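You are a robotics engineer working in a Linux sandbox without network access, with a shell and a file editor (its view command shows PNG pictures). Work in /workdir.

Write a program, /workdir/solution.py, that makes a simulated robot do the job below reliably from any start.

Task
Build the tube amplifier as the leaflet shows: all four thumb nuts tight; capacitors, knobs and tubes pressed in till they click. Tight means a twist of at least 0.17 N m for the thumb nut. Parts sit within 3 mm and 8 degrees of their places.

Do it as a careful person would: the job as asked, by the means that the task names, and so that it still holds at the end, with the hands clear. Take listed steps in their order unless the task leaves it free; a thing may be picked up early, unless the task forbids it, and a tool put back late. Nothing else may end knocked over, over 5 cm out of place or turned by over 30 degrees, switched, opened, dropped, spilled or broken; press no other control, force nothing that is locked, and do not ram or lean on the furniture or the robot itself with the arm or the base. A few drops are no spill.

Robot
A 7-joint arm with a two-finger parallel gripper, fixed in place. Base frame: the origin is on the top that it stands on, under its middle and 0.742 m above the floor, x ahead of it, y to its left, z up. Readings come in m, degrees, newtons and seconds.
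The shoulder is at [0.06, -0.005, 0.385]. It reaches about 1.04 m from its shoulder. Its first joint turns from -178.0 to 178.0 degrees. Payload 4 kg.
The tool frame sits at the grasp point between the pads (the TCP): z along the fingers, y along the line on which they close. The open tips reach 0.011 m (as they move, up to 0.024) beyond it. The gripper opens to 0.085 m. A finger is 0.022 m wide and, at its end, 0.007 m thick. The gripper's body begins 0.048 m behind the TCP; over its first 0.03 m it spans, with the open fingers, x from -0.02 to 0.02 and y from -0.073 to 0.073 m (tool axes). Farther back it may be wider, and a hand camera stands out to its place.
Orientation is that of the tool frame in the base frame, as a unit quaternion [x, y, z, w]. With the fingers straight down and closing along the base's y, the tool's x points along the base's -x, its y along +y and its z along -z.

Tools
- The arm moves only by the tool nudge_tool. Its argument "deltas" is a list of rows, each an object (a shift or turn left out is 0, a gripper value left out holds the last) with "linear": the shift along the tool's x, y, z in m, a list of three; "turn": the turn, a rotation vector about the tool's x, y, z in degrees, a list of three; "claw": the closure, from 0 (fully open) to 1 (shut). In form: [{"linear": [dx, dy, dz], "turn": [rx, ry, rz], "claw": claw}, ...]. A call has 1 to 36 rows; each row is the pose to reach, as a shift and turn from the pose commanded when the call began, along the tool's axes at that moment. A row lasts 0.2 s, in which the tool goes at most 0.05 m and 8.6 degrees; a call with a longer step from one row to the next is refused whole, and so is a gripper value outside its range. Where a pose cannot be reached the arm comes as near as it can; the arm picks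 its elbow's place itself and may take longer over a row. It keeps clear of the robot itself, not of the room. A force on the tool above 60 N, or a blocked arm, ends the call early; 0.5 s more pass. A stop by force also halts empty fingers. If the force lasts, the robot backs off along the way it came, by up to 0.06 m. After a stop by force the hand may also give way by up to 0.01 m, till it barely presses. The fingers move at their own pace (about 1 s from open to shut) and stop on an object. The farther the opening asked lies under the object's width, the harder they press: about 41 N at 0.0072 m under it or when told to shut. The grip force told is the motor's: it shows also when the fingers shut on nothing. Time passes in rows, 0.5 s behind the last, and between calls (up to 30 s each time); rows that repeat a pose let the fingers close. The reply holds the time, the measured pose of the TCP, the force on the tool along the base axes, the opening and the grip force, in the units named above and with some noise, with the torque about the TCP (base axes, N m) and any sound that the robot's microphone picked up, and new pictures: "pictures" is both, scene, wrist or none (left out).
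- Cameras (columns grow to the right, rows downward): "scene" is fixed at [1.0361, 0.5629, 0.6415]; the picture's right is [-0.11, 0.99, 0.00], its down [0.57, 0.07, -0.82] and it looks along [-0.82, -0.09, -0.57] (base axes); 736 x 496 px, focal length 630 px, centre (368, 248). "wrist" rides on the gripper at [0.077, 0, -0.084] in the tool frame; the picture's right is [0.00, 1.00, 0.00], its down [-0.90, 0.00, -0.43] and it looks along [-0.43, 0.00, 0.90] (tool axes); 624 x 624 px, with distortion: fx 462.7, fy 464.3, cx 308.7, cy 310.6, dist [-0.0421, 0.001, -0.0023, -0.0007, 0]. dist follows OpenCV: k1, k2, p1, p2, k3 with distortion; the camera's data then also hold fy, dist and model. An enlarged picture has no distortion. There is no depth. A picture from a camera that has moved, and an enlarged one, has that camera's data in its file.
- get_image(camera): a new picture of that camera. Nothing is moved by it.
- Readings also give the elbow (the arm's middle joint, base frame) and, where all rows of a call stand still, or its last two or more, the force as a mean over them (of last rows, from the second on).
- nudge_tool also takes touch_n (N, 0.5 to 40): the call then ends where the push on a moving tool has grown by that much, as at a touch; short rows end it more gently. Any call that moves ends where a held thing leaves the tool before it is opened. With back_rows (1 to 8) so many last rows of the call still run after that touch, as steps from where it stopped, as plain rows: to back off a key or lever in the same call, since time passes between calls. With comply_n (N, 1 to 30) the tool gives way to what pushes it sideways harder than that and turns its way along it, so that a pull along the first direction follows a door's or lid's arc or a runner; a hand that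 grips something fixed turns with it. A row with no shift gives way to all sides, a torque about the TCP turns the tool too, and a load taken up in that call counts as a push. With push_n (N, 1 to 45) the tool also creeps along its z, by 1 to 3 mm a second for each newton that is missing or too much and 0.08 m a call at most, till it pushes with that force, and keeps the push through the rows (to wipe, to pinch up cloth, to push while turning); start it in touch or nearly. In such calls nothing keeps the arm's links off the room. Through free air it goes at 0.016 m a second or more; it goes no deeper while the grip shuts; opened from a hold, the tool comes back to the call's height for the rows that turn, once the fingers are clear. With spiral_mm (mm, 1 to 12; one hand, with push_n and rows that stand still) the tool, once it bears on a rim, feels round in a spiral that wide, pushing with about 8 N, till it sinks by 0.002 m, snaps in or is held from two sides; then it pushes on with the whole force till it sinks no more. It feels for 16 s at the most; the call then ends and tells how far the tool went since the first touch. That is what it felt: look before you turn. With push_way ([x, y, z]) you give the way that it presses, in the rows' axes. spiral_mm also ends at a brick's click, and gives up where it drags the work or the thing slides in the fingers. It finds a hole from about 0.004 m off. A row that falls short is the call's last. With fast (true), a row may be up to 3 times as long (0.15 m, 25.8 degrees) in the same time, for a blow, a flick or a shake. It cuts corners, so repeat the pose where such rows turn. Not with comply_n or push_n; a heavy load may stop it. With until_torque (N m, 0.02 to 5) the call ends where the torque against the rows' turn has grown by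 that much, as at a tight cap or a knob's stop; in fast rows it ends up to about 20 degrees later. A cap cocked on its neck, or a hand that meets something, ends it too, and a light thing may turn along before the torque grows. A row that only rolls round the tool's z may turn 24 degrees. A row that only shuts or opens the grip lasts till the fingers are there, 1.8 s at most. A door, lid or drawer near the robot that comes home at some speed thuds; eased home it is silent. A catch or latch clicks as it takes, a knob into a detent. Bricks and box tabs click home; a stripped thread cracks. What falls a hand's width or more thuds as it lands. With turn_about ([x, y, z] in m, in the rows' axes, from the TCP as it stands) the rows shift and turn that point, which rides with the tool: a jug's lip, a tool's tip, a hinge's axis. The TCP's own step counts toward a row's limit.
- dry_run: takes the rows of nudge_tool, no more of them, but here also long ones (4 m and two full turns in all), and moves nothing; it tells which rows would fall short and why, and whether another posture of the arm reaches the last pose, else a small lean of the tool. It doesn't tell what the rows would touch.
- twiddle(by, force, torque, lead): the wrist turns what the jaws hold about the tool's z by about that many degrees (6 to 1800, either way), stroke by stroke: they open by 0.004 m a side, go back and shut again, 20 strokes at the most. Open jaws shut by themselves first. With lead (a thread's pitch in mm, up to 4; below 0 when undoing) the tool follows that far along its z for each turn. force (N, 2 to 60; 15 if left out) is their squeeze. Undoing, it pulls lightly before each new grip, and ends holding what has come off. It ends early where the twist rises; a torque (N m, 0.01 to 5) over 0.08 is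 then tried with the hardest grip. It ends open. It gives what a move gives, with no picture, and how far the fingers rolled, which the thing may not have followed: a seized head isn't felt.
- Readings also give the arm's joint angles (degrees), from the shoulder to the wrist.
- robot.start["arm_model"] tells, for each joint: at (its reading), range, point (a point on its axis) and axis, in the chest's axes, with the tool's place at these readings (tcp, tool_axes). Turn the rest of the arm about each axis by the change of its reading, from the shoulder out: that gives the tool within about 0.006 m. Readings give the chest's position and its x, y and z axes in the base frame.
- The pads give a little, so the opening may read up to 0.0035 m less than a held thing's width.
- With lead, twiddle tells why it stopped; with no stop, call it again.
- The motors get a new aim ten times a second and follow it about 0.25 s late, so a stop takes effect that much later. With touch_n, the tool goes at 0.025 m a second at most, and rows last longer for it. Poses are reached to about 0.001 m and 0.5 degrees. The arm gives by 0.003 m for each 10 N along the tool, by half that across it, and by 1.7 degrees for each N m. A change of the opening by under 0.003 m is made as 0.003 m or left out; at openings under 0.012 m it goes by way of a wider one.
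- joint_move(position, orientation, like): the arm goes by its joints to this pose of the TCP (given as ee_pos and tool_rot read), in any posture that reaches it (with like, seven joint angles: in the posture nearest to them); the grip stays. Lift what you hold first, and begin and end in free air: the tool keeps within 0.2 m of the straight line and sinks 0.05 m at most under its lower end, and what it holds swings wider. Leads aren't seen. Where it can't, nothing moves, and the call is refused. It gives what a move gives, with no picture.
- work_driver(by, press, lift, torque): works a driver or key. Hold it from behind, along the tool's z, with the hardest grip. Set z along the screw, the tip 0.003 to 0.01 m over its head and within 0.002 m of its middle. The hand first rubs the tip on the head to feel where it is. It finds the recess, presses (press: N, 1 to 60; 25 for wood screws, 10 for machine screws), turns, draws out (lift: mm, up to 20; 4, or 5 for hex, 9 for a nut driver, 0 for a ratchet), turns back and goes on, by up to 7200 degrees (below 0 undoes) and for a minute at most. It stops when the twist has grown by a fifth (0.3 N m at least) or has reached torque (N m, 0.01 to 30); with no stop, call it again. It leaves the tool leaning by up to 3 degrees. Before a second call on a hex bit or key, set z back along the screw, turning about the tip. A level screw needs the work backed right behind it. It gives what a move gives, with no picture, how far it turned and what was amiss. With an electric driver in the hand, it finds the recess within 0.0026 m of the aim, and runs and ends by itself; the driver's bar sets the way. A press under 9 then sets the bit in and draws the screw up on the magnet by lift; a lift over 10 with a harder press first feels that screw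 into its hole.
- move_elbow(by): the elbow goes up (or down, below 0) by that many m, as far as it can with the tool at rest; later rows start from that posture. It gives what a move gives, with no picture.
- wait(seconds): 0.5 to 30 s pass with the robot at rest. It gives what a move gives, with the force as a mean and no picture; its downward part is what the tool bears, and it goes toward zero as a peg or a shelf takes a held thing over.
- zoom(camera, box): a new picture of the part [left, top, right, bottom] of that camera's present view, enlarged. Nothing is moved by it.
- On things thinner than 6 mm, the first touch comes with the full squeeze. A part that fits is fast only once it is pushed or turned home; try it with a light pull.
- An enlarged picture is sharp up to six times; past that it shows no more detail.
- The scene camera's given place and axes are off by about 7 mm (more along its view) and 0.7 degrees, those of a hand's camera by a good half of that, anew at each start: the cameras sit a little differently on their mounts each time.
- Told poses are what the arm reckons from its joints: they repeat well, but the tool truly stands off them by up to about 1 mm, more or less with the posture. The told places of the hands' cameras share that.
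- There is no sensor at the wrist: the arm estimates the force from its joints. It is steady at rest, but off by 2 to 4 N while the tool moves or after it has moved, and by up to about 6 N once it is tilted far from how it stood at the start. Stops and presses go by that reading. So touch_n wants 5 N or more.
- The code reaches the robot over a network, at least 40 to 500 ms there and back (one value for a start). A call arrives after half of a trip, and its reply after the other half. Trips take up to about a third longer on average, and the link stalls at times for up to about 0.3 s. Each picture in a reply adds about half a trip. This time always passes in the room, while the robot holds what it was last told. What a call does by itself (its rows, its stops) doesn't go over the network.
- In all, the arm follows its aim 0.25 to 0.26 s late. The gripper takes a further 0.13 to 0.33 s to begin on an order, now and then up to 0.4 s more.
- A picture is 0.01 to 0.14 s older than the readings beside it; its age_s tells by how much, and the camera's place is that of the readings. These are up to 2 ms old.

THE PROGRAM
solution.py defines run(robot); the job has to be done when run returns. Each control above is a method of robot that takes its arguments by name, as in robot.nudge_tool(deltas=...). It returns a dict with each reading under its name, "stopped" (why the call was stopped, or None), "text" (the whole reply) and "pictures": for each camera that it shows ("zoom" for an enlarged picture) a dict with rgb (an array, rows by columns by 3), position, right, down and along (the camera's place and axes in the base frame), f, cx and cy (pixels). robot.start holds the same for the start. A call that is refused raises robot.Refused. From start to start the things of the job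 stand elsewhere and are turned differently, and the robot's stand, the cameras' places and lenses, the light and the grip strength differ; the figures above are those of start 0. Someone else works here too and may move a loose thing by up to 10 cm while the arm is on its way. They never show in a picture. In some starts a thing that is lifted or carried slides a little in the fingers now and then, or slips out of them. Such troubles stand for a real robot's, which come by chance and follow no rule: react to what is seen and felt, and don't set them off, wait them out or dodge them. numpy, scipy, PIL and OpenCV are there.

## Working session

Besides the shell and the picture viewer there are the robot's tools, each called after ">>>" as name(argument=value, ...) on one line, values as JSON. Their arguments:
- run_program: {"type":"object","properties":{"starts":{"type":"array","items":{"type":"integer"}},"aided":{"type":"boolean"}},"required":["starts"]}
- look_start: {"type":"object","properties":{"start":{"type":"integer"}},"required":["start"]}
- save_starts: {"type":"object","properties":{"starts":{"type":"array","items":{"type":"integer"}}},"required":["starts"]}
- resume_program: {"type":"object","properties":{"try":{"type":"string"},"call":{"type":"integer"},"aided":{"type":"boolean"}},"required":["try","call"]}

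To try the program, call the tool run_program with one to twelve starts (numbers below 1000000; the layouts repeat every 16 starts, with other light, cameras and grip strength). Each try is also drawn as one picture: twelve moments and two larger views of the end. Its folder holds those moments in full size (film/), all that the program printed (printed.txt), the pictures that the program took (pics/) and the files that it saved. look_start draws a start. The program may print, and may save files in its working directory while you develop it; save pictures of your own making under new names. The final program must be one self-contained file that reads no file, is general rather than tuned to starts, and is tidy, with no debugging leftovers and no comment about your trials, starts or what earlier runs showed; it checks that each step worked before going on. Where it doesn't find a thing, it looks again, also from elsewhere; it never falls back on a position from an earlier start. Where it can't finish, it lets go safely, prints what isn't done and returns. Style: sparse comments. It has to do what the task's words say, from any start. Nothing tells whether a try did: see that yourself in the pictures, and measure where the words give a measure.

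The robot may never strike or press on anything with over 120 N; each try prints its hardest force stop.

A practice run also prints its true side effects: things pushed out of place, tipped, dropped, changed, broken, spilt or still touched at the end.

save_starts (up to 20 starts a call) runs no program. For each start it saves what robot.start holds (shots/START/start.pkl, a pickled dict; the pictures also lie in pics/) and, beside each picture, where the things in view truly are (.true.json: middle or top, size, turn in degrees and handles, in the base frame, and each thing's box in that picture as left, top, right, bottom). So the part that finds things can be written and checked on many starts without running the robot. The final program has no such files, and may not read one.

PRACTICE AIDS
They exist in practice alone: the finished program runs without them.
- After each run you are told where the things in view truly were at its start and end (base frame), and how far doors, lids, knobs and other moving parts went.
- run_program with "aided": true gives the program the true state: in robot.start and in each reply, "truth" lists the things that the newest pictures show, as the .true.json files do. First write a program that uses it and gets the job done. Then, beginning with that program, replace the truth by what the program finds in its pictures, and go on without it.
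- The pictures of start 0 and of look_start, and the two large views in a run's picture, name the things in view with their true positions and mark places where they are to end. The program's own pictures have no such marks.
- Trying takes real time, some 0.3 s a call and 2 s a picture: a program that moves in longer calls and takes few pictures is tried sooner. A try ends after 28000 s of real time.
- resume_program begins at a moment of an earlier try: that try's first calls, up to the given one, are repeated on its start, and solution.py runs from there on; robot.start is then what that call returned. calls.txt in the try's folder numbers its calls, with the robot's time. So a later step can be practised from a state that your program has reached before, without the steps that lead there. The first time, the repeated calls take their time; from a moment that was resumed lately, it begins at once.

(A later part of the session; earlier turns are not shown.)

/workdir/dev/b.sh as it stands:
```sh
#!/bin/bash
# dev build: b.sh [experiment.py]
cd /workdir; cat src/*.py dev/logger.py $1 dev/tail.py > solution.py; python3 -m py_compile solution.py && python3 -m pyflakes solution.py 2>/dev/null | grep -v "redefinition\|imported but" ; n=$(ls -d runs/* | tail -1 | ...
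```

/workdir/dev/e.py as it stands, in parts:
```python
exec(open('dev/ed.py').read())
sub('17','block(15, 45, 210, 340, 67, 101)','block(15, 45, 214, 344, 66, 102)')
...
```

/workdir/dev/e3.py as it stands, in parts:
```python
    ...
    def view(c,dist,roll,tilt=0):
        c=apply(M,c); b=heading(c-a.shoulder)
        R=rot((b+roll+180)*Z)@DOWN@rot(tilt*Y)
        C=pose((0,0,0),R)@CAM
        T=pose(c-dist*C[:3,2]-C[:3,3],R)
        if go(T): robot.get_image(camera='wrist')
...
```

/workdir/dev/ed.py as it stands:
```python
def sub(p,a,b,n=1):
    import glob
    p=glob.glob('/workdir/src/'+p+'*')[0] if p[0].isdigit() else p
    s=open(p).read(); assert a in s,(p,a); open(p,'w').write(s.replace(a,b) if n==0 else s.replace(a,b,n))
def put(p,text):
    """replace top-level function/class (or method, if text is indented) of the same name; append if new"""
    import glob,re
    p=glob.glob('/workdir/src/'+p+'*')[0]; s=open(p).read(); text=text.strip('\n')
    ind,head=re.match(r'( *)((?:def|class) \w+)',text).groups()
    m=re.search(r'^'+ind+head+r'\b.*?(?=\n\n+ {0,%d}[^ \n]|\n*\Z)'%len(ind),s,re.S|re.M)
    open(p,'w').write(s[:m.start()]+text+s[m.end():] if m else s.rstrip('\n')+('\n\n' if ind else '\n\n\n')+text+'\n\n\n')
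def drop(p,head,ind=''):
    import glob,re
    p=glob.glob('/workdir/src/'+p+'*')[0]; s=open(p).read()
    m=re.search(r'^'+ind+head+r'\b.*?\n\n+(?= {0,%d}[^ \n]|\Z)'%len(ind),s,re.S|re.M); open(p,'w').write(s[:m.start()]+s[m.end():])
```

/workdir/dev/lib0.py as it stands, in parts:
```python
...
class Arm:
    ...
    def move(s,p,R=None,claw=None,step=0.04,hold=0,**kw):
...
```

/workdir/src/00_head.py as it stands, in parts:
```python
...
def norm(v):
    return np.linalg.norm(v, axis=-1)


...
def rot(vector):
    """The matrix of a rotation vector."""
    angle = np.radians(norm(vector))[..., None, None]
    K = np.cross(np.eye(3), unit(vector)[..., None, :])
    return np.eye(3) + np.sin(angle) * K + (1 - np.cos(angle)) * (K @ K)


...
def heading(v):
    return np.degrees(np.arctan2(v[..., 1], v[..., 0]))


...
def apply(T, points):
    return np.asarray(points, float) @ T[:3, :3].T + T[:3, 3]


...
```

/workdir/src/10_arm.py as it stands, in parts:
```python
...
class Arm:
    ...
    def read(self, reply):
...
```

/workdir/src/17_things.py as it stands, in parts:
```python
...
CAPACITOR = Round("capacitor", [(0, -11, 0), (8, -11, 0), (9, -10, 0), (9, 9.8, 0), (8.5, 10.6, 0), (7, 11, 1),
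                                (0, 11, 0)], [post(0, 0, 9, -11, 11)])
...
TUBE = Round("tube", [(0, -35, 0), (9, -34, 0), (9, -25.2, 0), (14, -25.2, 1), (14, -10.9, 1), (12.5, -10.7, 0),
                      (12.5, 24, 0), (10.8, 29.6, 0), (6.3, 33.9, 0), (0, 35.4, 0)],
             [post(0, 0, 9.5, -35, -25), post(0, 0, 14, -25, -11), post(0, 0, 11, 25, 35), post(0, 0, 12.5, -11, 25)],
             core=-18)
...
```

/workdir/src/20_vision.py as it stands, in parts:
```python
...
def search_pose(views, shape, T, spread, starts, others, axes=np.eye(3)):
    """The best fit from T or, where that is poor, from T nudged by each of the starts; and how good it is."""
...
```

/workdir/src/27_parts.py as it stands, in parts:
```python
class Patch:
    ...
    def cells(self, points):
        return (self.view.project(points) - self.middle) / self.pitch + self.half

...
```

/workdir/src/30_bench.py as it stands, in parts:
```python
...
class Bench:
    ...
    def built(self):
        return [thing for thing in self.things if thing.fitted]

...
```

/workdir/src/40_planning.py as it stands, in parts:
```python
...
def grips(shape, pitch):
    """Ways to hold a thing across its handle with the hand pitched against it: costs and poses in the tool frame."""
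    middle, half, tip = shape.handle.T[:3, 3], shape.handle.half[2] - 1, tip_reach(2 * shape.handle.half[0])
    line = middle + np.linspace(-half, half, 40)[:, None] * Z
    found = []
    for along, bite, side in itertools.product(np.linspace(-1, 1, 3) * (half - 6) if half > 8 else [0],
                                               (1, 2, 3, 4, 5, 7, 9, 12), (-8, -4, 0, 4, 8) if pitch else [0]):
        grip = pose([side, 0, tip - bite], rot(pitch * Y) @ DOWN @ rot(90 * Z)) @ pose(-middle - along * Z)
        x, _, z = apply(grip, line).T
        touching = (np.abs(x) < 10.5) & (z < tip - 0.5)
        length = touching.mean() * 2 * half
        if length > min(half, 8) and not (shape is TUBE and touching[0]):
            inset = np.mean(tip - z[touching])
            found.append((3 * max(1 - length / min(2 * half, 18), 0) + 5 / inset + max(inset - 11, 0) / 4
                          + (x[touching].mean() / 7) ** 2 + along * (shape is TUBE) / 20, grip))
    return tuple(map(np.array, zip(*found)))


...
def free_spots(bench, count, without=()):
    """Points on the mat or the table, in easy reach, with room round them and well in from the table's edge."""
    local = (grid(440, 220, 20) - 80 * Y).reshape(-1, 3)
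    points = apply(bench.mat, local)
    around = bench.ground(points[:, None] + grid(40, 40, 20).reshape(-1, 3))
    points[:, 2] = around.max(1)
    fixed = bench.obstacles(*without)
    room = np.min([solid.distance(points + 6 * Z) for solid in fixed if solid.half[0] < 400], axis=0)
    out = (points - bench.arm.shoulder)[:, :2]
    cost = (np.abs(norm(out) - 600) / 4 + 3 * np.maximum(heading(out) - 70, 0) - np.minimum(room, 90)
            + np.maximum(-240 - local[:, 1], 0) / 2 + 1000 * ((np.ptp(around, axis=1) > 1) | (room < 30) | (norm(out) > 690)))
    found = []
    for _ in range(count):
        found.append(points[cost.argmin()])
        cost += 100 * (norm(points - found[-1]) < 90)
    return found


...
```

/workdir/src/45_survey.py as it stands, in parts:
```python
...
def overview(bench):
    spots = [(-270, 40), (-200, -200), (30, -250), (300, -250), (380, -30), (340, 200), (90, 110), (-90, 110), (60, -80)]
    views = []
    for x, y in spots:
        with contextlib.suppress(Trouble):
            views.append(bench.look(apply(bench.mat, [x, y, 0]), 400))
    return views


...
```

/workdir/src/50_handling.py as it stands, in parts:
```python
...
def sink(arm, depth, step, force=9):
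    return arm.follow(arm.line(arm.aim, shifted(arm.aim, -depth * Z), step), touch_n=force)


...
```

```bash
cd /workdir; cat src/50_handling.py src/55_fitting.py; cat dev/tail.py
```

```text
# ---------------------------------------------------------------- handling

FOUND = 0.58
AROUND = [(x, y, 0, 0, 0, 0) for x, y in ((3, 0), (-3, 0), (0, 3), (0, -3))]


def top_evidence(view, palette, shape, T):
    """Above 0 where the end that the view shows says that T has the part the right way round."""
    facing = unit(view.eye - T[:3, 3]) @ T[:3, 2]
    middle, around = (view.project(apply(T, rim(0, 0, radius, np.sign(facing) * shape.half)[0])) for radius in (2, 6))
    if abs(facing) < 0.25 or not view.shows(around).all():
        return 0.0
    middle, around = sample(view.rgb, middle), sample(view.rgb, around)
    if shape is CAPACITOR:
        return facing * (1 - 2 * palette.likeness(shape, middle).mean())
    return facing * np.clip(1 + (tones(middle)[2].mean() - tones(around)[2].mean()) / 0.15, -2, 1)


def spot_slab(bench, thing, views, half):
    """Finds the board or the plate in the views, flat on the mat or else at any tilt; tells whether it did."""
    point = np.r_[thing.T[:2, 3], bench.mat[2, 3]]
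    T, share = match_slab(bench, views, thing.shape, point, half, [thing])
    for rise, hints in ((45, [thing.T]), (15, []), (70, [])):
        if share < 0.85:
            fit = match_slab(bench, views, thing.shape, point + rise * Z, half, [thing], True, hints)
            T, share = fit if fit[1] > share + 0.05 else (T, share)
    print('inspect', thing.shape.name, round(share, 2), where(bench, T))  #D
    if share > 0.65:
        thing.T = T
    return share > 0.65


def inspect(bench, thing):
    """Takes a close look at a loose thing; tells whether it is still there."""
    shape, point, axis = thing.shape, thing.T[:3, 3], thing.T[:3, 2]
    if shape not in COUNTS:
        return spot_slab(bench, thing, close_views(bench, point, None, flanks(bench, point), [thing]), 260)
    sides = flanks(bench, point) if abs(axis[2]) > 0.7 else [Z + 0.6 * axis, Z - 0.6 * axis]
    views = close_views(bench, point, 30 + shape.half, sides, [thing])
    score, T = match_near(bench, views, shape, apply(thing.T, shape.core * Z), 10 + shape.half / 2, [thing])
    print('inspect', shape.name, round(score, 2), T is not None and where(bench, T), end=' ')  #D
    if score < 0.65 * SURE[shape]:
        return False
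    if shape in (CAPACITOR, KNOB):
        up = sum(top_evidence(view, bench.palette, shape, T) for view in views)
    else:
        up = 1 if shape is TUBE else T[2, 2]
    print('up', round(up, 2), off(bench, shape, T))  #D
    thing.T = T if up > 0 else T @ turned(180 * X)
    return True


def close_in(arm, goal, point, way, distances):
    """Nears goal along a way, in stages that take out the lag at a point of the tool; tells whether it touched."""
    lag = np.zeros(3)
    for distance in distances:
        stop = shifted(goal, -distance * way)
        if arm.follow(arm.line(arm.aim, shifted(stop, lag), 5 if distance > 5 else 2, 3), touch_n=9):
            return True
        lag += 0.7 * (apply(stop, point) - apply(arm.pose, point))
    print('  lag', (apply(stop, point) - apply(arm.pose, point)).round(1), end=' ')  #D
    return False


def take(bench, thing, move):
    arm, shape = bench.arm, thing.shape
    small, others = shape in COUNTS, bench.obstacles(thing)
    thing.failed.append((move.width, move.pitch))
    bench.travel(move.take @ BACK, move.gap, move.take)
    view = bench.picture(thing.T[:3, 3], small and shape.half + 20)
    R.note('take', shape=shape.name, T=thing.T)  #D
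    T, share = search_pose([view], shape, thing.T, [2, 2, not small, 3 * small, 3 * small, 3], AROUND, others)
    print('  take', move.pitch, round(move.cost, 1), round(share, 2), (T - thing.T)[:2, 3], end=' ')  #D
    if hidden(apply(thing.T, shape.skin), view.eye, others).mean() > 0.6:
        T = thing.T
    elif share < FOUND:
        raise Trouble(f"the {shape.name} is not where it was")
    tool, thing.T = shifted(move.take, (T - thing.T)[:3, 3]), T
    if close_in(arm, tool, tip_reach(move.gap) * Z, tool[:3, 2], (26, 16, 4, 0)):
        raise Trouble(f"the fingers do not get round the {shape.name}")
    arm.follow([arm.aim], 0)
    print('gap', round(arm.gap, 1), arm.reply['finger_force'], arm.force)  #D
    if abs(arm.gap + 1 - move.width) > 3.5:
        arm.follow([arm.aim], move.gap)
        raise Trouble(f"the fingers have missed the {shape.name}")
    bench.held, bench.grip = thing, inverse(arm.pose) @ tool @ move.grip
    bench.grip[1, 3] = move.grip[1, 3]
    if small or thing.rest is None or not bench.on_plinth(thing):
        thing.rest = tool @ move.grip
    if arm.follow(arm.line(arm.aim, shifted(arm.aim, LIFT), 4), touch_n=12 if small else 20):
        raise Trouble(f"the {shape.name} does not come up")
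    if check_grip(bench) > 5:
        raise Trouble(f"the {shape.name} slides in the fingers")


def check_grip(bench):
    """Sees how the held thing sits in the fingers; returns how far it has slid."""
    arm, shape, old = bench.arm, bench.held.shape, bench.grip
    if arm.gap < 6:
        raise Trouble(f"the {shape.name} has slipped out")
    view = bench.picture((arm.pose @ old)[:3, 3], shape in COUNTS and shape.half + 16)
    R.note('grip', shape=shape.name, grip=old, mount=bench.mount)  #D
    down = -unit(view.tool[2, :3] * [1, 0, 1])
    starts = [np.r_[far * rot(side * Y) @ down, turn * Y] for side, turn in ((0, 0), (-40, 0), (40, 0), (0, -12), (0, 12))
              for far in (4, 8, 12, 16, 0, -4) if far or turn]
    T, share = search_pose([view], shape, view.tool @ old, [2, 0.5, 1.5, 1, 5, 1], starts, view.blinds, view.tool[:3, :3])
    new = inverse(view.tool) @ T  #D
    print('  grip', round(share, 2), (new - old)[:3, 3].round(1), rotvec(new[:3, :3] @ old[:3, :3].T).round(1), off(bench, shape, T))  #D
    if share < FOUND:
        raise Trouble(f"the {shape.name} does not sit in the fingers as it should")
    bench.grip = inverse(view.tool) @ T
    return norm((bench.grip - old)[:3, 3])


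def aimed(bench, tool, place):
    """The tool's pose, near the given one, that has the held thing at the place."""
    if bench.held.shape in COUNTS:
        now = (tool @ bench.grip)[:3, :3]
        place = pose(place[:3, 3], rot(swing(now[:, 2], place[:3, 2])) @ now)
    return place @ inverse(bench.grip)


def sink(arm, depth, step, force=9):
    return arm.follow(arm.line(arm.aim, shifted(arm.aim, -depth * Z), step), touch_n=force)


def let_go(bench):
    arm, thing = bench.arm, bench.held
    thing.T, bench.held = arm.pose @ bench.grip, None
    arm.follow([arm.aim], arm.gap + 8)


def back_off(arm):
    arm.follow(arm.line(arm.aim, arm.aim @ BACK, 10))


def put_down(bench, move):
    arm, place = bench.arm, move.leave @ move.grip
    bench.travel(shifted(move.leave, 40 * Z), beyond=move.leave)
    with contextlib.suppress(Trouble):
        check_grip(bench)
    goal = aimed(bench, move.leave, place)
    if not close_in(arm, goal, bench.grip[:3, 3], -Z, (20, 14, 4)):
        sink(arm, 12, 0.6, 6)
    print('  put', (arm.pose - goal)[:3, 3], where(bench, place))  #D
    bench.held.failed.pop()
    let_go(bench)
    back_off(arm)


def free_hand(bench):
    """Gets the hand empty and clear after a mishap; what it still holds goes back to where it came from."""
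    arm, thing = bench.arm, bench.held
    if thing and arm.gap > 6:
        back = thing.rest @ inverse(bench.grip)
        if norm((back - arm.pose)[:2, 3]) > 20:
            arm.follow(arm.line(arm.aim, shifted(arm.aim, 50 * Z), 3), touch_n=25)
            with contextlib.suppress(Trouble):
                bench.travel(shifted(back, 45 * Z), beyond=back)
    if thing and arm.gap > 6:
        sink(arm, arm.pose[2, 3] - bench.mat[2, 3] + 10, 2, 7)
        let_go(bench)
    elif thing:
        thing.T, bench.held = arm.pose @ bench.grip, None
        thing.T[2, 3] = bench.ground(thing.T[:3, 3]) + 10
    back_off(arm)


def seek(bench, thing):
    """Looks for a thing that is gone from its place: nearby at first, then all over the bench."""
    shape, point = thing.shape, thing.T[:3, 3]
    out = unit((point - bench.arm.shoulder) * [1, 1, 0])
    if shape in COUNTS:
        bench.things.remove(thing)
    known, views = len(bench.things), []
    for sides in (flanks(bench, point), [Z + 0.35 * out, Z - 0.45 * out], None):
        views += close_views(bench, point, None, sides, [thing], 360) if sides else overview(bench)
        R.note('seek', count=len(views), point=point, shape=shape.name); save(bench, f'seek{R.n}')  #D
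        if shape in COUNTS:
            add_parts(bench, views, shape, atop=True)
        if len(bench.things) > known or shape not in COUNTS and spot_slab(bench, thing, views, 260 if sides else 580):
            break
    for found in bench.things[known:]:
        found.failed = thing.failed


def shove(bench, thing):
    """Pushes or rolls a part along with a finger tip."""
    arm = bench.arm
    thing.failed.append(None)
    gap, tool, along, shift = plan_shove(bench, thing)
    thing.failed[-1] = (gap, along)
    bench.travel(shifted(tool, 3 * LIFT), gap, tool)
    touched = close_in(arm, tool, tip_reach(gap) * Z, -Z, (26, 12, 4, 0))
    stopped = arm.follow(arm.line(arm.aim, shifted(arm.aim, shift), 2), touch_n=14)
    print('PUSH', thing.shape.name, round(gap), touched, stopped, (arm.pose - tool)[:3, 3].round(1), shift.round(1), R.n)  #D
    arm.follow(arm.line(arm.aim, shifted(arm.aim, 3 * LIFT), 8))
    thing.T = pushed(thing.T, along, 0.6 * (arm.pose - tool)[:3, 3] * [1, 1, 0])


def fetch(bench, step, place):
    """Takes a loose part in a grip that can bring it to the place, if need be by way of other grips or a push."""
    shape = step.shape

    def plan(thing):
        return plan_move(bench, thing, [place], step.steepest, 0.05)

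    def bother(thing):
        return 12 * len(thing.failed) + (plan(thing) or [20])[0] - 100 * bench.on_plinth(thing)

    for turn in range(12):
        if not bench.loose(shape):
            add_parts(bench, overview(bench), shape, atop=True)
        loose = bench.loose(shape)
        if not loose:
            raise Trouble(f"no {shape.name} is to be seen")
        thing = min(loose, key=bother) if loose[1:] else loose[0]
        if not inspect(bench, thing):
            thing.failed.append(None)
            seek(bench, thing)
            continue
        direct, detour = plan(thing), None
        if shape in COUNTS and (not direct or direct.cost > 9 + 2 * turn):
            detour = plan_regrasp(bench, thing)
        if direct and (not detour or direct.cost < detour.cost + 5):
            take(bench, thing, direct)
            return direct
        if detour:
            take(bench, thing, detour)
            put_down(bench, detour)
        elif shape in COUNTS:
            shove(bench, thing)
        else:
            break
    raise Trouble(f"there is no way to grip the {shape.name}")


# ---------------------------------------------------------------- building

def move_plinth(bench, T):
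    change = T @ inverse(bench.things[0].T)
    for thing in bench.built():
        thing.T = change @ thing.T


def sight_plinth(bench):
    """Finds what is built so far by its topmost big part, in case it has been moved."""
    plinth, top = bench.things[0], [thing for thing in bench.built() if thing.shape not in COUNTS][-1]
    point = top.T[:3, 3]
    views = close_views(bench, point, None, flanks(bench, point), bench.built(), 330)
    T, share = match_slab(bench, views, top.shape, point, 280, bench.built(), hints=[top.T])
    if top is plinth and T[:3, 0] @ top.T[:3, 0] < 0:
        T = T @ turned(180 * Z)
    print('plinth', round(share, 2), where(bench, T), (T - top.T)[:3, 3])  #D
    if share > 0.6 and norm(apply(T - top.T, top.shape.skin)).max() > 3:
        move_plinth(bench, T @ inverse(top.T) @ plinth.T)


def sight_studs(bench):
    """Finds the plinth's place to a fraction of a mm by its studs."""
    plinth = bench.things[0]
    whole = bench.look(apply(plinth.T, 50 * Z), 270, without=bench.built())
    T, _ = fit_pose([whole], PLINTH, plinth.T, [4, 4, 0, 0, 0, 2], [5, 3, 2])
    tips = [pose([x, y, 74]) for x, y in STUDS]
    views = [bench.picture(apply(T @ tip, -4 * Z), 20) for tip in tips]
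    for reaches in ([3, 2, 1.5], [1, 0.6]):
        sights = [(view, *seen_outline(view, STUD, T @ tip),
                   lambda x, back=view.back, tip=tip: back @ nudged(T, x) @ tip) for view, tip in zip(views, tips)]
        x, share = fit_edges(sights, [3, 3, 0, 0, 0, 2], reaches)
        T = nudged(T, x)
    print('studs', round(share, 2), (T - plinth.T)[:3, 3], off(bench, PLINTH, T))  #D
    if share < 0.7:
        raise Trouble("the studs are not where they were")
    move_plinth(bench, T)


def sight_mark(bench, step, spot):
    """Looks past the held part at its stud, ring, shaft or socket; returns how far that is from where it was."""
    arm, start, expected = bench.arm, bench.arm.aim, bench.things[0].T @ pose([*spot, step.top])
    blinds = hand_blinds(arm.gap) + placed(step.shape.solids, bench.grip)
    stops = shifted(start, np.array([far * rot(side * Z) @ X for far in (12, 25, 45) for side in range(0, 360, 45)]))
    free = (clearance(stops, bench.body(), bench.obstacles()) > 10) & (strain(arm.posture(stops)) < 100)

    def shown(tool):
        points = apply(inverse(tool) @ expected, step.mark.skin)
        framed = angle_between(points - LENS[:3, 3], LENS[:3, 2]) < 32
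        return min(np.mean(framed & ~hidden(points, LENS[:3, 3], blinds)), 0.5) - norm((tool - start)[:3, 3]) / 200

    stop = max([start, *stops[free]], key=shown)
    bench.glide([stop])
    view = bench.picture(expected[:3, 3], 22)
    R.note('mark', shape=step.mark.name, T=expected, mount=bench.mount)  #D
    bench.glide([start])
    T, share = search_pose([view], step.mark, expected, [2, 2, 0, 0, 0, 0], AROUND, placed(blinds, view.tool))
    print('  mark', round(share, 2), (T - expected)[:2, 3], norm((stop - start)[:3, 3]).round(), round(shown(stop), 2))  #D
    if share < FOUND:
        raise Trouble(f"the {step.mark.name} is not where it was")
    return (T - expected)[:3, 3]


def line_up(bench, step, spot, move):
    """Brings the held part to just over its mark; returns its place at home and the tool's pose for that."""
    small = step.shape in COUNTS
    foot = step.shape.half if small else 0
    entry = step.top - step.home + foot
    place = bench.things[0].T @ pose([*spot, step.home])
    goal = aimed(bench, move.leave, place)
    bench.travel(shifted(goal, (entry + 35) * Z), beyond=goal)
    check_grip(bench)
    if small:
        place = shifted(place, sight_mark(bench, step, spot))
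    goal = aimed(bench, goal, place)
    if close_in(bench.arm, shifted(goal, entry * Z), apply(bench.grip, -foot * Z), -Z, (14, 8, 4.5, 2)):
        raise Trouble("something is in the way")
    return place, goal


def slide_on(bench, goal, slack):
    """Lowers the held part till it is about home; where it catches, it feels round for the way."""
    arm = bench.arm
    for _ in range(4):
        if not sink(arm, 6, 0.6):
            sink(arm, (arm.aim - goal)[2, 3] + 7, 1.2)
        brief(arm, goal)  #D
        if (arm.pose - goal)[2, 3] < slack:
            return
        arm.follow([arm.aim] * 2, push_n=9, spiral_mm=4, push_way=(-arm.aim[2, :3]).tolist())
        brief(arm, goal)  #D
        arm.follow(arm.line(arm.aim, shifted(arm.aim, arm.force * GIVE), 3))
        arm.aim = arm.pose
    raise Trouble(f"the {bench.held.shape.name} does not go on")


def hover(bench, thing, point, gap):
    """Brings the upright hand over a point of a part, rolled to where it has room; returns its pose at the point."""
    arm = bench.arm
    tools = pose(point, rot(np.arange(0, 360, 10)[:, None] * Z) @ DOWN)
    cost = (reach_cost(arm, tools) + room_cost(tools, [gap], bench.obstacles(thing), LIFT)
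            + angle_between(tools[:, :3, 0], arm.pose[:3, 0]) / 200)
    tool = tools[cost.argmin()]
    bench.travel(shifted(tool, 30 * Z), gap, tool)
    return tool


def press_home(bench, thing):
    """Presses on a part with the shut finger tips, ever harder, till it clicks."""
    arm = bench.arm
    tool = hover(bench, thing, apply(thing.T, (thing.shape.half + tip_reach(0)) * Z), 0)
    if not close_in(arm, tool, tip_reach(0) * Z, -Z, (14, 8)):
        sink(arm, 16, 0.8, 7)
    brief(arm, tool)  #D
    touch = arm.aim
    for force in (14, 22, 30, 38, 45, 51, 54):
        if arm.clicked or (arm.pose - tool)[2, 3] < -5:
            break
        arm.follow(arm.line(arm.aim, shifted(arm.aim, (arm.force - force * Z) * GIVE), 1))
    brief(arm, tool)  #D
    arm.follow([*arm.line(arm.aim, touch, 3), *arm.line(touch, shifted(touch, 45 * Z), 10)])
    if not arm.clicked:
        raise Trouble(f"the {thing.shape.name} does not click")


def screw_down(bench, thing):
    """Turns a nut that sits on its stud till it takes the twist asked for, or the fingers slip twice at nearly that."""
    arm, slips, tight = bench.arm, [], False
    point = hover(bench, thing, apply(thing.T, (tip_reach(24) - 1) * Z), 33)[:3, 3]
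    for _ in range(7):
        level = pose(point, rot(swing(arm.pose[:3, 2], -Z)) @ arm.pose[:3, :3])
        if close_in(arm, level, tip_reach(24) * Z, -Z, (14, 1, 0) if arm.pose[2, 3] > point[2] + 14 else (1, 0)):
            raise Trouble("the fingers do not get round the thumb nut")
        stopped = arm.read(bench.robot.twiddle(by=1800, lead=1, torque=0.28))["stopped"] or ""
        arm.aim = arm.pose
        brief(arm, thing.T)  #D
        slips += [float(twist) for twist in re.findall(r"at about ([\d.]+) N m", stopped)]
        tight = "torque asked for" in stopped or sum(twist >= 0.21 for twist in slips) >= 2
        if tight or len(slips) > 2 or stopped and "N m" not in stopped:
            break
    back_off(arm)
    if not tight:
        raise Trouble("the thumb nut does not get tight")


def sits(bench, thing, place, slack):
    """Looks whether a part stands straight at its place, at most slack too high."""
    shape, point = thing.shape, place[:3, 3]
    views = close_views(bench, point, shape.half + 15 if shape in COUNTS else None, flanks(bench, point), [thing], 220)
    R.note('after', shape=shape.name, T=place)  #D
    starts = [(0, 0, rise, 0, 0, 0) for rise in (3, 6)]
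    T, share = search_pose(views, shape, place, [1, 1, 3, 2, 2, 1], starts, bench.obstacles(thing))
    off_by, tilt = T[:3, 3] - point, angle_between(T[:3, 2], Z)
    print('  seat', round(share, 2), off_by.round(1), tilt.round(1), 'home', off(bench, shape, place))  #D
    return share > 0.5 and norm(off_by[:2]) < 3.5 and abs(off_by[2]) < slack and tilt < (7 if shape in COUNTS else 1.5)


def bring(bench, step, spot):
    """Takes a loose part to the spot and lets go of it as deep as it goes without force."""
    if step.shape not in COUNTS and not bench.on_plinth(bench.loose(step.shape)[0]):
        sight_studs(bench)
    move = fetch(bench, step, bench.things[0].T @ pose([*spot, step.home]))
    thing, bench.arm.clicked = bench.held, False
    place, goal = line_up(bench, step, spot, move)
    slide_on(bench, goal, step.slack)
    let_go(bench)
    back_off(bench.arm)
    thing.T = place
    return thing


def fit_part(bench, step, spot):
    shape, place = step.shape, bench.things[0].T @ pose([*spot, step.home])
    near = [thing for thing in bench.loose(shape) if norm((thing.T - place)[:2, 3]) < 5]
    if near and sits(bench, near[0], place, step.slack + 1):
        thing = near[0]
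        thing.T = place
    else:
        thing = bring(bench, step, spot)
    if shape is NUT:
        screw_down(bench, thing)
    elif shape in (CAPACITOR, KNOB, TUBE) and not bench.arm.clicked:
        press_home(bench, thing)
    if not sits(bench, thing, thing.T, 2.5):
        raise Trouble(f"the {shape.name} does not sit as it should")
    thing.fitted = True


def build(bench, jobs):
    """Does the jobs in their order and strikes them off; gives up after eight mishaps with one of them."""
    mishaps, astray = 0, None
    while jobs and mishaps < 8:
        step, spot = jobs[0]
        print('==', step.shape.name, spot, 't', bench.arm.reply['time'])  #D
        bench.arm.read(bench.robot.wait(seconds=0.5)); save(bench, str(len(jobs)) + 'abcdefg'[:mishaps])  #D
        try:
            if astray and not inspect(bench, astray):
                seek(bench, astray)
            if mishaps:
                sight_plinth(bench)
            fit_part(bench, step, spot)
            jobs.pop(0)
            mishaps, astray = 0, None
        except (Trouble, bench.robot.Refused) as trouble:
            print("TROUBLE", R.n, end=' ')  #D
            print(f"{step.shape.name}: {trouble}")
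            mishaps, astray = mishaps + 1, bench.held
            free_hand(bench)


def run(robot):
    bench = Bench(robot)
    jobs = [(step, spot) for step in STEPS for spot in step.spots]
    for attempt in range(3):
        try:
            survey(bench, attempt)
        except Trouble as trouble:
            print(f"survey: {trouble}")
        else:
            build(bench, jobs)
            with contextlib.suppress(Trouble):
                bench.look(bench.things[0].T[:3, 3], 450)
            break
    print("Not done: " + ", ".join(step.shape.name for step, _ in jobs) if jobs else "The amplifier is built.")

_run = run
def run(robot):
    import traceback
    global R
    R = Logged(robot)
    try: _run(R)
    except Exception: print(traceback.format_exc())
```

```bash
cd /workdir; cp -r src bak/src_ctx6; cat > /tmp/e1.py <<'EOF'
exec(open('dev/ed.py').read())
sub('55',"point, 280, bench.built(), hints=[top.T])","point, 280, [top], hints=[top.T])")
sub('40',"""                          + (x[touching].mean() / 7) ** 2 + along * (shape is TUBE) / 20, grip))""",
"""                          + (x[touching].mean() / 7) ** 2 + (shape is TUBE) * (along / 20 + 2 * touching[:4].any()), grip))""")
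sub('50',"if abs(arm.gap + 1 - move.width) > 3.5:","if abs(arm.gap + 1 - move.width) > (4.5 if shape is TUBE else 3.5):")
sub('55',"""    for _ in range(4):
        if not sink(arm, 6, 0.6):""","""    for width in (2, 3, 4, 4, 4):
        if not sink(arm, 6, 0.6):""")
sub('55',"spiral_mm=4,","spiral_mm=width,")
EOF
python3 /tmp/e1.py; cat dev/kin.py; cat dev/inj.py; cat dev/logger.py; cat dev/slab.py | head -40
```

```text
# kinematic run of the whole build on random layouts:  kin.py seed0 seed1   (seed<16: the real layout)
from fake import *
import env,time,traceback
res=pickle.load(open('dev/fits.pkl','rb')); E=env; LOG=[]
E.R=R; R.n=0; E.where=where; E.off=lambda *a:''; E.brief=lambda *a:0; E.save=lambda *a:0
import os
E.print=lambda *a,**k:(LOG.append(' '.join(map(str,a))),os.environ.get('V') and (print(LOG[-1]),sys.stdout.flush()))
Fake.wait=lambda s,**k:s.r
def note(name,**k):
    if name=='noway': LOG.append(f"NOWAY {B.arm.joints.round()} -> {B.arm.posture(k['beyond']).round()} z {B.arm.aim[2,3]:.0f} {k['goal'][2,3]:.0f}"); pickle.dump((B.mat,[(t.shape.name,t.T) for t in B.things],B.held and B.things.index(B.held),B.grip,B.arm.joints,B.arm.aim,B.arm.gap,k,J),open(f'dev/noway{seed}.pkl','wb'))
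R.note=staticmethod(note)
class V0: pass
def picture(s,*a,**k):
    v=V0(); v.tool=s.arm.pose; v.blinds=[]; return v
Bench.picture=picture
E.search_pose=lambda views,shape,T,*a:(T,1.); E.sight_studs=lambda b:b.look(apply(b.things[0].T,50*Z),270,without=b.built()); E.sight_plinth=lambda b:0
E.spot_slab=lambda b,t,views,h:bool(views); E.top_evidence=lambda *a:1; E.seek=lambda *a:LOG.append('NOVIEW')
def match_near(b,views,sh,p,r,w):
    T=w[0].T
    if 25<angle_between(T[:3,2],Z)<35 and w[0].rest is not None: T=pose(np.r_[T[:2,3],b.ground(T[:3,3])+sh.half])
    return float(bool(views)),T
E.match_near=match_near
def slide(b,goal,slack): b.arm.follow(b.arm.line(b.arm.aim,goal))
E.slide_on=slide; E.sink=lambda arm,*a:arm.follow(arm.line(arm.aim,shifted(arm.aim,-4*Z)))
def press(b,t): hover(b,t,apply(t.T,(t.shape.half+24)*Z),0); b.arm.clicked=True
E.press_home=press; E.screw_down=lambda b,t:hover(b,t,apply(t.T,23*Z),33)
_take=E.take; _n=Fake.nudge_tool
def tk(b,t,m):
    b.robot.w=m.width
    if m.cost>9 or m.gap>m.width+11 and t.shape in COUNTS: LOG.append(f'HARD {t.shape.name[-4:]} c{m.cost:.0f} p{m.pitch} s{m.gap-m.width-10:.0f}')
    _take(b,t,m)
def nudge(s,deltas,**k):
    r=_n(s,deltas,**k)
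    if len(deltas)==1 and deltas[0].get('claw')==1: r['finger_gap']=s.w/1000
    return r
E.take=tk; Fake.nudge_tool=nudge
def parts(n):
    r=Fake(n); M=inverse(true_frame(r)); out=[]
    for t in r.start['truth']:
        if t['name'] in KIND:
            c=1000*np.array(t['centre']); k=[T2 for s,t2,ns,T2 in res if int(s)%16==n and norm((T2[:3,3]-c)[:2])<6 and t['tilt']]
            out.append((KIND[t['name']],apply(M,c),t['tilt'],(M@k[0])[:3,:3] if k else None))
    return M@true_pose(r.start,'plinth'),out
for seed in range(int(sys.argv[1]),int(sys.argv[2])):
    rng=np.random.default_rng(seed); I,J=(seed,seed) if seed<16 else rng.integers(0,16,2); del LOG[:]; t0=time.time()
    r=Fake(J); B=b=Bench(r); b.mat=M=true_frame(r); b.unknown=[]; P,ps=parts(I)
    if P[0,0]<0: P=P@turned(180*Z)
    b.things=[Thing(PLINTH,M@P),Thing(BOARD,M@pose([-260,60,0])),Thing(PLATE,M@pose([270,5,0]))]
    ps+=[(KNOB,np.array([x,-200,0]),0,'free') for x in (0,70)]
    for sh,c,tilt,Rm in ps:
        for k in range(300):
            move=isinstance(Rm,str) or seed>=16 and tilt in (0,90,92) and not(sh is TUBE and tilt==0) and not (sh is SPACER and c[1]>-80) and k<200
            Rr=rot(rng.uniform(0,360)*Z)@rot(tilt*Y) if move or Rm is None else Rm
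            T=M@pose(c+move*rng.normal(0,20,3),Rr)
            if move: T[2,3]=b.ground(T[:3,3])+sh.depth(T[:3,2])
            if clearance(T[None],as_spheres(sh.skin),b.obstacles())[0]>-1.6-k/100 or not move and Rm is not None: break
        b.things.append(Thing(sh,T))
    jobs=[(s,p) for s in STEPS for p in s.spots]
    try: build(b,jobs)
    except Exception: LOG.append('TROUBLE '+traceback.format_exc())
    txt='\n'.join(LOG); keep=[l for l in LOG if l.startswith(('NOWAY','HARD','NOVIEW')) or ': ' in l]
    print(seed,(int(I),int(J)),'left',len(jobs),[where(b,t.T) for t in b.loose(jobs[0][0].shape)] if jobs else '','puts',txt.count('  put '),'push',txt.count('PUSH'),'jm',txt.count('JOINTS'),'aside',[int(float(l.split()[-2])) for l in LOG if l.startswith('  mark')],min(float(l.split()[-1]) for l in LOG if l.startswith('  mark')),f'{time.time()-t0:.0f}s',' | '.join(dict.fromkeys(keep))[:700]); sys.stdout.flush()
# injected slips: each kind of part is let go once on its way; nuts are not screwed down
_glide=Bench.glide; _done=set(); _rng=None
def glide(s,stops,gap=None):
    global _rng
    arm=s.arm; _rng=_rng or np.random.default_rng(int(s.robot.start['pictures']['wrist']['rgb'].sum()))
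    if s.held and len(stops)==3 and s.held.shape not in _done and (s.held.shape not in COUNTS or _rng.random()<.6):
        _done.add(s.held.shape)
        P=[T for a,b in zip([arm.aim,*stops],stops) for T in arm.line(a,b)]; k=int(_rng.uniform(.15,1)*len(P))+1; P=P[:k+2]
        arm.follow(P,[None]*(len(P)-3)+[arm.gap+6]*3); arm.follow([arm.aim],0); print('INJECT',s.held.shape.name,where(s,arm.pose@s.grip),R.n)
        raise Trouble('injected')
    return _glide(s,stops,gap)
Bench.glide=glide
def screw_down(b,t): t.T=shifted(t.T,6.3*Z)

import pickle, time
np.set_printoptions(precision=2, suppress=True, linewidth=170)
class Logged:
    def __init__(s, robot):
        s._r = robot; s.start = robot.start; s.Refused = robot.Refused; s.n = 0
        s.f = open('log.pkl', 'wb'); s.put('start', {}, robot.start)
    def put(s, name, kw, r):
        r = dict(r)
        if r.get('pictures'):
            r['pictures'] = {k: {**v, 'rgb': cv2.imencode('.png', v['rgb'])[1]} for k, v in r['pictures'].items()}
        pickle.dump((s.n, name, kw, r), s.f); s.f.flush()
    def note(s, name, **kw):
        pickle.dump((s.n, 'note:' + name, kw, {}), s.f); s.f.flush()
    def __getattr__(s, name):
        fn = getattr(s._r, name)
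        def call(**kw):
            s.n += 1
            r = fn(**kw); s.put(name, kw, r); s.last = r; return r
        return call
def true_frame(robot):
    d = robot.start['truth']
    b=[t for t in d if 'board' in t['name']][0]; p=[t for t in d if 'plate' in t['name']][0]
    v=np.subtract(p['centre'],b['centre']); a=np.degrees(np.arctan2(v[1],v[0])-np.arctan2(-55,530))
    R=rot(a*Z)
    return pose(1000*np.r_[b['centre'][:2],b['foot_top_z'][0]]-R@[-260,60,0],R)
def where(b,T):
    P=inverse(b.mat)@T
    return f"{P[:3,3].round(1)} t{angle_between(P[:3,2],Z):.0f} h{heading(P[:3,2] if abs(P[2,2])<.99 else P[:3,0]):.1f}"
def off(b,shape,T):
    d=[t for t in R.last.get('truth') or [] if shape.name.split()[-1] in t['name']]
    if not d: return ''
    P=[1000*np.array(t['centre'] if shape in COUNTS else [*t['centre'][:2],t['foot_top_z'][0]]) for t in d]
    k=np.argmin(norm(P-T[:3,3])); e=T[:3,3]-P[k]
    return f"ERR{e.round(1)}"+('' if shape in COUNTS else f" {(heading(T[:3,0])-d[k]['yaw']+90)%180-90:.1f}") if norm(e)<25 else 'ERR?'
def save(b,name):
    R.note('state',label=name,start={k:v for k,v in b.robot.start.items() if k!='pictures'}|{'pictures':{'wrist':{**b.robot.start['pictures']['wrist'],'rgb':np.zeros((624,624,0),np.uint8)}}},mount=b.mount,mat=b.mat,pal=vars(b.palette),aim=b.arm.aim,grip=b.grip,
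           held=b.things.index(b.held) if b.held else None,things=[{**vars(t),'shape':t.shape.name} for t in b.things])
    print('STATE',name,'call',R.n)
def restore(robot,run,name):
    import glob
    f=open(glob.glob(f'/workdir/runs/{run}')[0]+'/log.pkl','rb')
    while True:
        e=pickle.load(f)
        if e[1]=='note:state' and e[2]['label']==name: break
    s=e[2]; now=robot.start; robot.start=s['start']; b=Bench(robot); b.unknown=[]; R.n=e[0]
    b.arm.read(now if 'ee_pos' in now else robot.wait(seconds=.5)); b.arm.aim=s['aim']
    b.mount,b.mat,b.grip=s['mount'],s['mat'],s['grip']; b.palette=Palette.__new__(Palette); vars(b.palette).update(s['pal'])
    S={x.name:x for x in (PLINTH,BOARD,PLATE,*COUNTS)}
    for t in s['things']:
        b.things.append(Thing(S[t['shape']],t['T'])); vars(b.things[-1]).update({**t,'shape':S[t['shape']]})
    if s['held'] is not None: b.held=b.things[s['held']]
    return b

_out = open('out.txt', 'w')
def print(*a, **k):
    import builtins, re, io
    s = io.StringIO(); builtins.print(*a, file=s, **k)
    _out.write(re.sub(r' +', ' ', s.getvalue()).replace('[ ', '[').replace(' ]', ']')); _out.flush()

def brief(arm,goal):
    t=arm.reply['text'].split('\n'); t=[l[:400] for l in t if not l.startswith(('time','ee_pos','tool_rot','ft_','finger','joint','elbow','chest','mean f'))]
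    print('   >',(arm.pose-goal)[:3,3].round(1),'F',arm.force,'T',arm.reply['ft_torque'],round(arm.gap,1),'|'.join(t).replace('; the commanded pose now lies on the row\'s line, as far along as the tool got','').replace('the force on the tool changed by as much as was asked','touch'))
def tr(b,name,p):
    b.picture(p,30); d=[t for t in R.last['truth'] if name in t['name']]; print('   truth',[((1000*np.array(t['centre'])-p).round(1),t['tilt'],t['yaw']) for t in sorted(d,key=lambda t:norm(1000*np.array(t['centre'])-p))[:1]]); R.note('after')
from fake import *
import time
CASES=[('029_start78','17a',62,71,BOARD),('029_start84','17a',66,166,BOARD),('029_start86','17a',68,180,BOARD),('029_start86','17abc',190,245,BOARD),('029_start82','17a',62,92,BOARD),('029_start82','10a',520,532,PLATE),('029_start88','10a',435,450,PLATE),('029_start89','10a',474,486,PLATE)]
rng=np.random.default_rng(0); P=print
for run,label,a,b_,shape in CASES[int(sys.argv[1])::2]:
    quiet()
    b=bench_of(run,label); L=load('runs/'+run); V=views_of(L,b.mount); ns=[n for n in V if a<=n<=b_ and V[n].focal[0]<500]
    t=b.loose(shape)[0]; T0=t.T.copy()
    ok=spot_slab(b,t,[V[n] for n in ns[:14]],400); true=t.T; P(run,shape.name,ok,where(b,true),len(ns))
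    out=[]
    for i in range(0,len(ns)-1,2 if len(ns)<20 else 4):
        vs=[V[n] for n in ns[i:i+2]]; vis=[np.mean(v.shows(v.project(apply(true,shape.solids[0].skin())))) for v in vs]
        t.T=T0; t0=time.time(); ok=spot_slab(b,t,vs,260); e=norm(apply(t.T-true,shape.skin)).max()
        out.append(f"{ns[i]}:{vis[0]:.1f}/{vis[1]:.1f} {'%.1f'%e if ok else '-'} {time.time()-t0:.0f}s")
    P('   ',' | '.join(out))
```

```bash
cd /workdir; export OMP_NUM_THREADS=1; (timeout 570 python3 dev/kin.py 10 14 > /tmp/k1.txt 2>&1 &) ; timeout 570 python3 dev/kin.py 0 4 > /tmp/k0.txt 2>&1; sleep 3; cat /tmp/k0.txt /tmp/k1.txt; cat src/*.py | grep -v '#D$' | awk 'length>120 {print length": "$0}'
```

```text
Traceback (most recent call last):
  File "/workdir/dev/kin.py", line 62, in <module>
    print(seed,(int(I),int(J)),'left',len(jobs),[where(b,t.T) for t in b.loose(jobs[0][0].shape)] if jobs else '','puts',txt.count('  put '),'push',txt.count('PUSH'),'jm',txt.count('JOINTS'),'aside',[int(float(l.split()[-2])) for l in LOG if l.startswith('  mark')],min(float(l.split()[-1]) for l in LOG if l.startswith('  mark')),f'{time.time()-t0:.0f}s',' | '.join(dict.fromkeys(keep))[:700]); sys.stdout.flush()
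                                                                                                                                                                                                                                                                          ~~~^^^^^^^^^^^^^^^^^^^^^^^^^^^^^^^^^^^^^^^^^^^^^^^^^^^^^^^^^^^^^
ValueError: min() iterable argument is empty
Traceback (most recent call last):
  File "/workdir/dev/kin.py", line 62, in <module>
    print(seed,(int(I),int(J)),'left',len(jobs),[where(b,t.T) for t in b.loose(jobs[0][0].shape)] if jobs else '','puts',txt.count('  put '),'push',txt.count('PUSH'),'jm',txt.count('JOINTS'),'aside',[int(float(l.split()[-2])) for l in LOG if l.startswith('  mark')],min(float(l.split()[-1]) for l in LOG if l.startswith('  mark')),f'{time.time()-t0:.0f}s',' | '.join(dict.fromkeys(keep))[:700]); sys.stdout.flush()
                                                                                                                                                                                                                                                                          ~~~^^^^^^^^^^^^^^^^^^^^^^^^^^^^^^^^^^^^^^^^^^^^^^^^^^^^^^^^^^^^^
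ValueError: min() iterable argument is empty
123:              ((11, 2.3, -37), (11, 6, -37), 6), ((-11, 0.05, -4), (-11, 0.05, -35), 16), ((-8, 0.25, 0), (8, 0.25, 0), 10)]
126:             TUBE: lambda: (red - wood_red + 0.08, wood_light - light - 0.7, red - wood_red + 0.2 * (blue - wood_blue) + 0.05),
124:             column, row = np.clip(cells - patch.cells(apply(T, shape.core * Z)) + margin + 0.5, 0, 2 * margin).astype(int).T
124:     return np.sum(edges) / max(len(edges) + 10, 0.75 * whole) * min(0.3 + (4 if shape is TUBE else 2) * np.mean(colours), 1)
121:     narrow, hole, long = (2 * int(size) + 1 for size in (shape.radius / 4, 3 * (shape is CAPACITOR), 7 + shape.half / 2))
123:                           + (x[touching].mean() / 7) ** 2 + (shape is TUBE) * (along / 20 + 2 * touching[:4].any()), grip))
126:             + np.maximum(-240 - local[:, 1], 0) / 2 + 1000 * ((np.ptp(around, axis=1) > 1) | (room < 30) | (norm(out) > 690)))
121:     spots = [(-270, 40), (-200, -200), (30, -250), (300, -250), (380, -30), (340, 200), (90, 110), (-90, 110), (60, -80)]
122:     starts = [np.r_[far * rot(side * Y) @ down, turn * Y] for side, turn in ((0, 0), (-40, 0), (40, 0), (0, -12), (0, 12))
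122:     T, share = search_pose([view], shape, view.tool @ old, [2, 0.5, 1.5, 1, 5, 1], starts, view.blinds, view.tool[:3, :3])
```

```bash
cd /workdir; export OMP_NUM_THREADS=1; sed -i "s/min(float(l.split()\[-1\]) for l in LOG if l.startswith('  mark'))/min([float(l.split()[-1]) for l in LOG if l.startswith('  mark')],default=0)/; s/\[:700\]/[:1500]/" dev/kin.py; timeout 570 python3 dev/kin.py 0 1
```

```text
0 (0, 0) left 17 ['[-260. 60. 0.] t0 h0.0'] puts 0 push 0 jm 1 aside [] 0 1s TROUBLE Traceback (most recent call last):
 File "/workdir/dev/kin.py", line 59, in <module>
 try: build(b,jobs)
 ~~~~~^^^^^^^^
 File "ALL", line 1950, in build
 File "ALL", line 1928, in fit_part
 File "ALL", line 1911, in bring
 File "ALL", line 1738, in fetch
 File "/workdir/dev/kin.py", line 31, in tk
 _take(b,t,m)
 ~~~~~^^^^^^^
 File "ALL", line 1586, in take
AttributeError: 'V0' object has no attribute 'eye'
```

```bash
cd /workdir; export OMP_NUM_THREADS=1; sed -i "s/v.blinds=\[\]; return v/v.blinds=[]; v.eye=(s.arm.pose@LENS)[:3,3]; return v/" dev/kin.py; cat > /tmp/e2.py <<'EOF'
exec(open('dev/ed.py').read())
sub('10',"""             ((11, 2.3, -37), (11, 6, -37), 6), ((-11, 0.05, -4), (-11, 0.05, -35), 16), ((-8, 0.25, 0), (8, 0.25, 0), 10)]""",
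"""             ((11, 2.3, -37), (11, 6, -37), 6), ((-11, 0.05, -4), (-11, 0.05, -35), 16),
             ((-8, 0.25, 0), (8, 0.25, 0), 10)]""")
sub('25',"""wood_light - light - 0.7, red - wood_red + 0.2""","""wood_light - light - 0.7,
                           red - wood_red + 0.2""")
sub('27',"""            column, row = np.clip(cells - patch.cells(apply(T, shape.core * Z)) + margin + 0.5, 0, 2 * margin).astype(int).T
""","""            cells = cells - patch.cells(apply(T, shape.core * Z))
            column, row = np.clip(cells + margin + 0.5, 0, 2 * margin).astype(int).T
""")
sub('27',"""    return np.sum(edges) / max(len(edges) + 10, 0.75 * whole) * min(0.3 + (4 if shape is TUBE else 2) * np.mean(colours), 1)""",
"""    coloured = min(0.3 + (4 if shape is TUBE else 2) * np.mean(colours), 1)
    return coloured * np.sum(edges) / max(len(edges) + 10, 0.75 * whole)""")
sub('33',"""    narrow, hole, long = (2 * int(size) + 1 for size in (shape.radius / 4, 3 * (shape is CAPACITOR), 7 + shape.half / 2))""",
"""    narrow, long = (2 * int(size) + 1 for size in (shape.radius / 4, 7 + shape.half / 2))
    hole = 7 if shape is CAPACITOR else 1""")
sub('40',"""            found.append((3 * max(1 - length / min(2 * half, 18), 0) + 5 / inset + max(inset - 11, 0) / 4
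                          + (x[touching].mean() / 7) ** 2 + (shape is TUBE) * (along / 20 + 2 * touching[:4].any()), grip))""",
"""            cost = (3 * max(1 - length / min(2 * half, 18), 0) + 5 / inset + max(inset - 11, 0) / 4
                    + (x[touching].mean() / 7) ** 2 + (shape is TUBE) * (along / 20 + 2 * touching[:4].any()))
            found.append((cost, grip))""")
sub('40',"""    cost = (np.abs(norm(out) - 600) / 4 + 3 * np.maximum(heading(out) - 70, 0) - np.minimum(room, 90)
            + np.maximum(-240 - local[:, 1], 0) / 2 + 1000 * ((np.ptp(around, axis=1) > 1) | (room < 30) | (norm(out) > 690)))""",
"""    unfit = (np.ptp(around, axis=1) > 1) | (room < 30) | (norm(out) > 690)
    cost = (np.abs(norm(out) - 600) / 4 + 3 * np.maximum(heading(out) - 70, 0) - np.minimum(room, 90)
            + np.maximum(-240 - local[:, 1], 0) / 2 + 1000 * unfit)""")
sub('45',"""    spots = [(-270, 40), (-200, -200), (30, -250), (300, -250), (380, -30), (340, 200), (90, 110), (-90, 110), (60, -80)]
    views = []
    for x, y in spots:""","""    views = []
    for x, y in ((-270, 40), (-200, -200), (30, -250), (300, -250), (380, -30), (340, 200), (90, 110), (-90, 110),
                 (60, -80)):""")
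sub('50',"""    starts = [np.r_[far * rot(side * Y) @ down, turn * Y] for side, turn in ((0, 0), (-40, 0), (40, 0), (0, -12), (0, 12))
              for far in (4, 8, 12, 16, 0, -4) if far or turn]
    T, share = search_pose([view], shape, view.tool @ old, [2, 0.5, 1.5, 1, 5, 1], starts, view.blinds, view.tool[:3, :3])
""","""    starts = [np.r_[far * rot(side * Y) @ down, turn * Y]
              for side, turn in ((0, 0), (-40, 0), (40, 0), (0, -12), (0, 12))
              for far in (4, 8, 12, 16, 0, -4) if far or turn]
    spread = [2, 0.5, 1.5, 1, 5, 1]
    T, share = search_pose([view], shape, view.tool @ old, spread, starts, view.blinds, view.tool[:3, :3])
""")
EOF
python3 /tmp/e2.py; (timeout 570 python3 dev/kin.py 10 14 > /tmp/k1.txt 2>&1 &) ; timeout 570 python3 dev/kin.py 0 4 > /tmp/k0.txt 2>&1; sleep 3; cat /tmp/k0.txt /tmp/k1.txt
```

```text
0 (0, 0) left 0 puts 6 push 1 jm 5 aside [0, 0, 0, 0, 0, 0, 0, 0, 0, 0, 0, 0, 0, 0, 0] 0.5 135s HARD itor c9 p30 s0
1 (1, 1) left 0 puts 3 push 1 jm 1 aside [0, 0, 0, 0, 0, 0, 0, 0, 0, 0, 0, 0, 0, 0, 0] 0.5 65s HARD itor c10 p30 s0
2 (2, 2) left 0 puts 4 push 0 jm 1 aside [0, 0, 0, 0, 0, 0, 0, 0, 0, 0, 0, 0, 0, 0, 0] 0.5 66s 
3 (3, 3) left 0 puts 4 push 0 jm 2 aside [0, 0, 0, 0, 0, 0, 0, 0, 0, 0, 0, 0, 0, 0, 0] 0.48 49s HARD itor c9 p35 s0 | HARD acer c12 p35 s0
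10 (10, 10) left 0 puts 5 push 0 jm 4 aside [0, 0, 0, 0, 0, 0, 0, 0, 0, 0, 0, 0, 0, 12, 0] 0.44 58s 
11 (11, 11) left 0 puts 7 push 2 jm 5 aside [0, 0, 0, 0, 0, 0, 0, 0, 0, 0, 0, 0, 0, 0, 0] 0.5 180s HARD itor c10 p55 s0
12 (12, 12) left 0 puts 5 push 0 jm 2 aside [0, 0, 0, 0, 0, 0, 0, 0, 0, 0, 0, 0, 0, 0, 0] 0.5 59s HARD itor c9 p35 s0
```

```bash
cd /workdir; sleep 150; cat /tmp/k1.txt | tail -1; pkill -f kin.py; dev/b.sh; wc -l solution.py
```

```text
12 (12, 12) left 0 puts 5 push 0 jm 2 aside [0, 0, 0, 0, 0, 0, 0, 0, 0, 0, 0, 0, 0, 0, 0] 0.5 59s HARD itor c9 p35 s0
2055 solution.py
```

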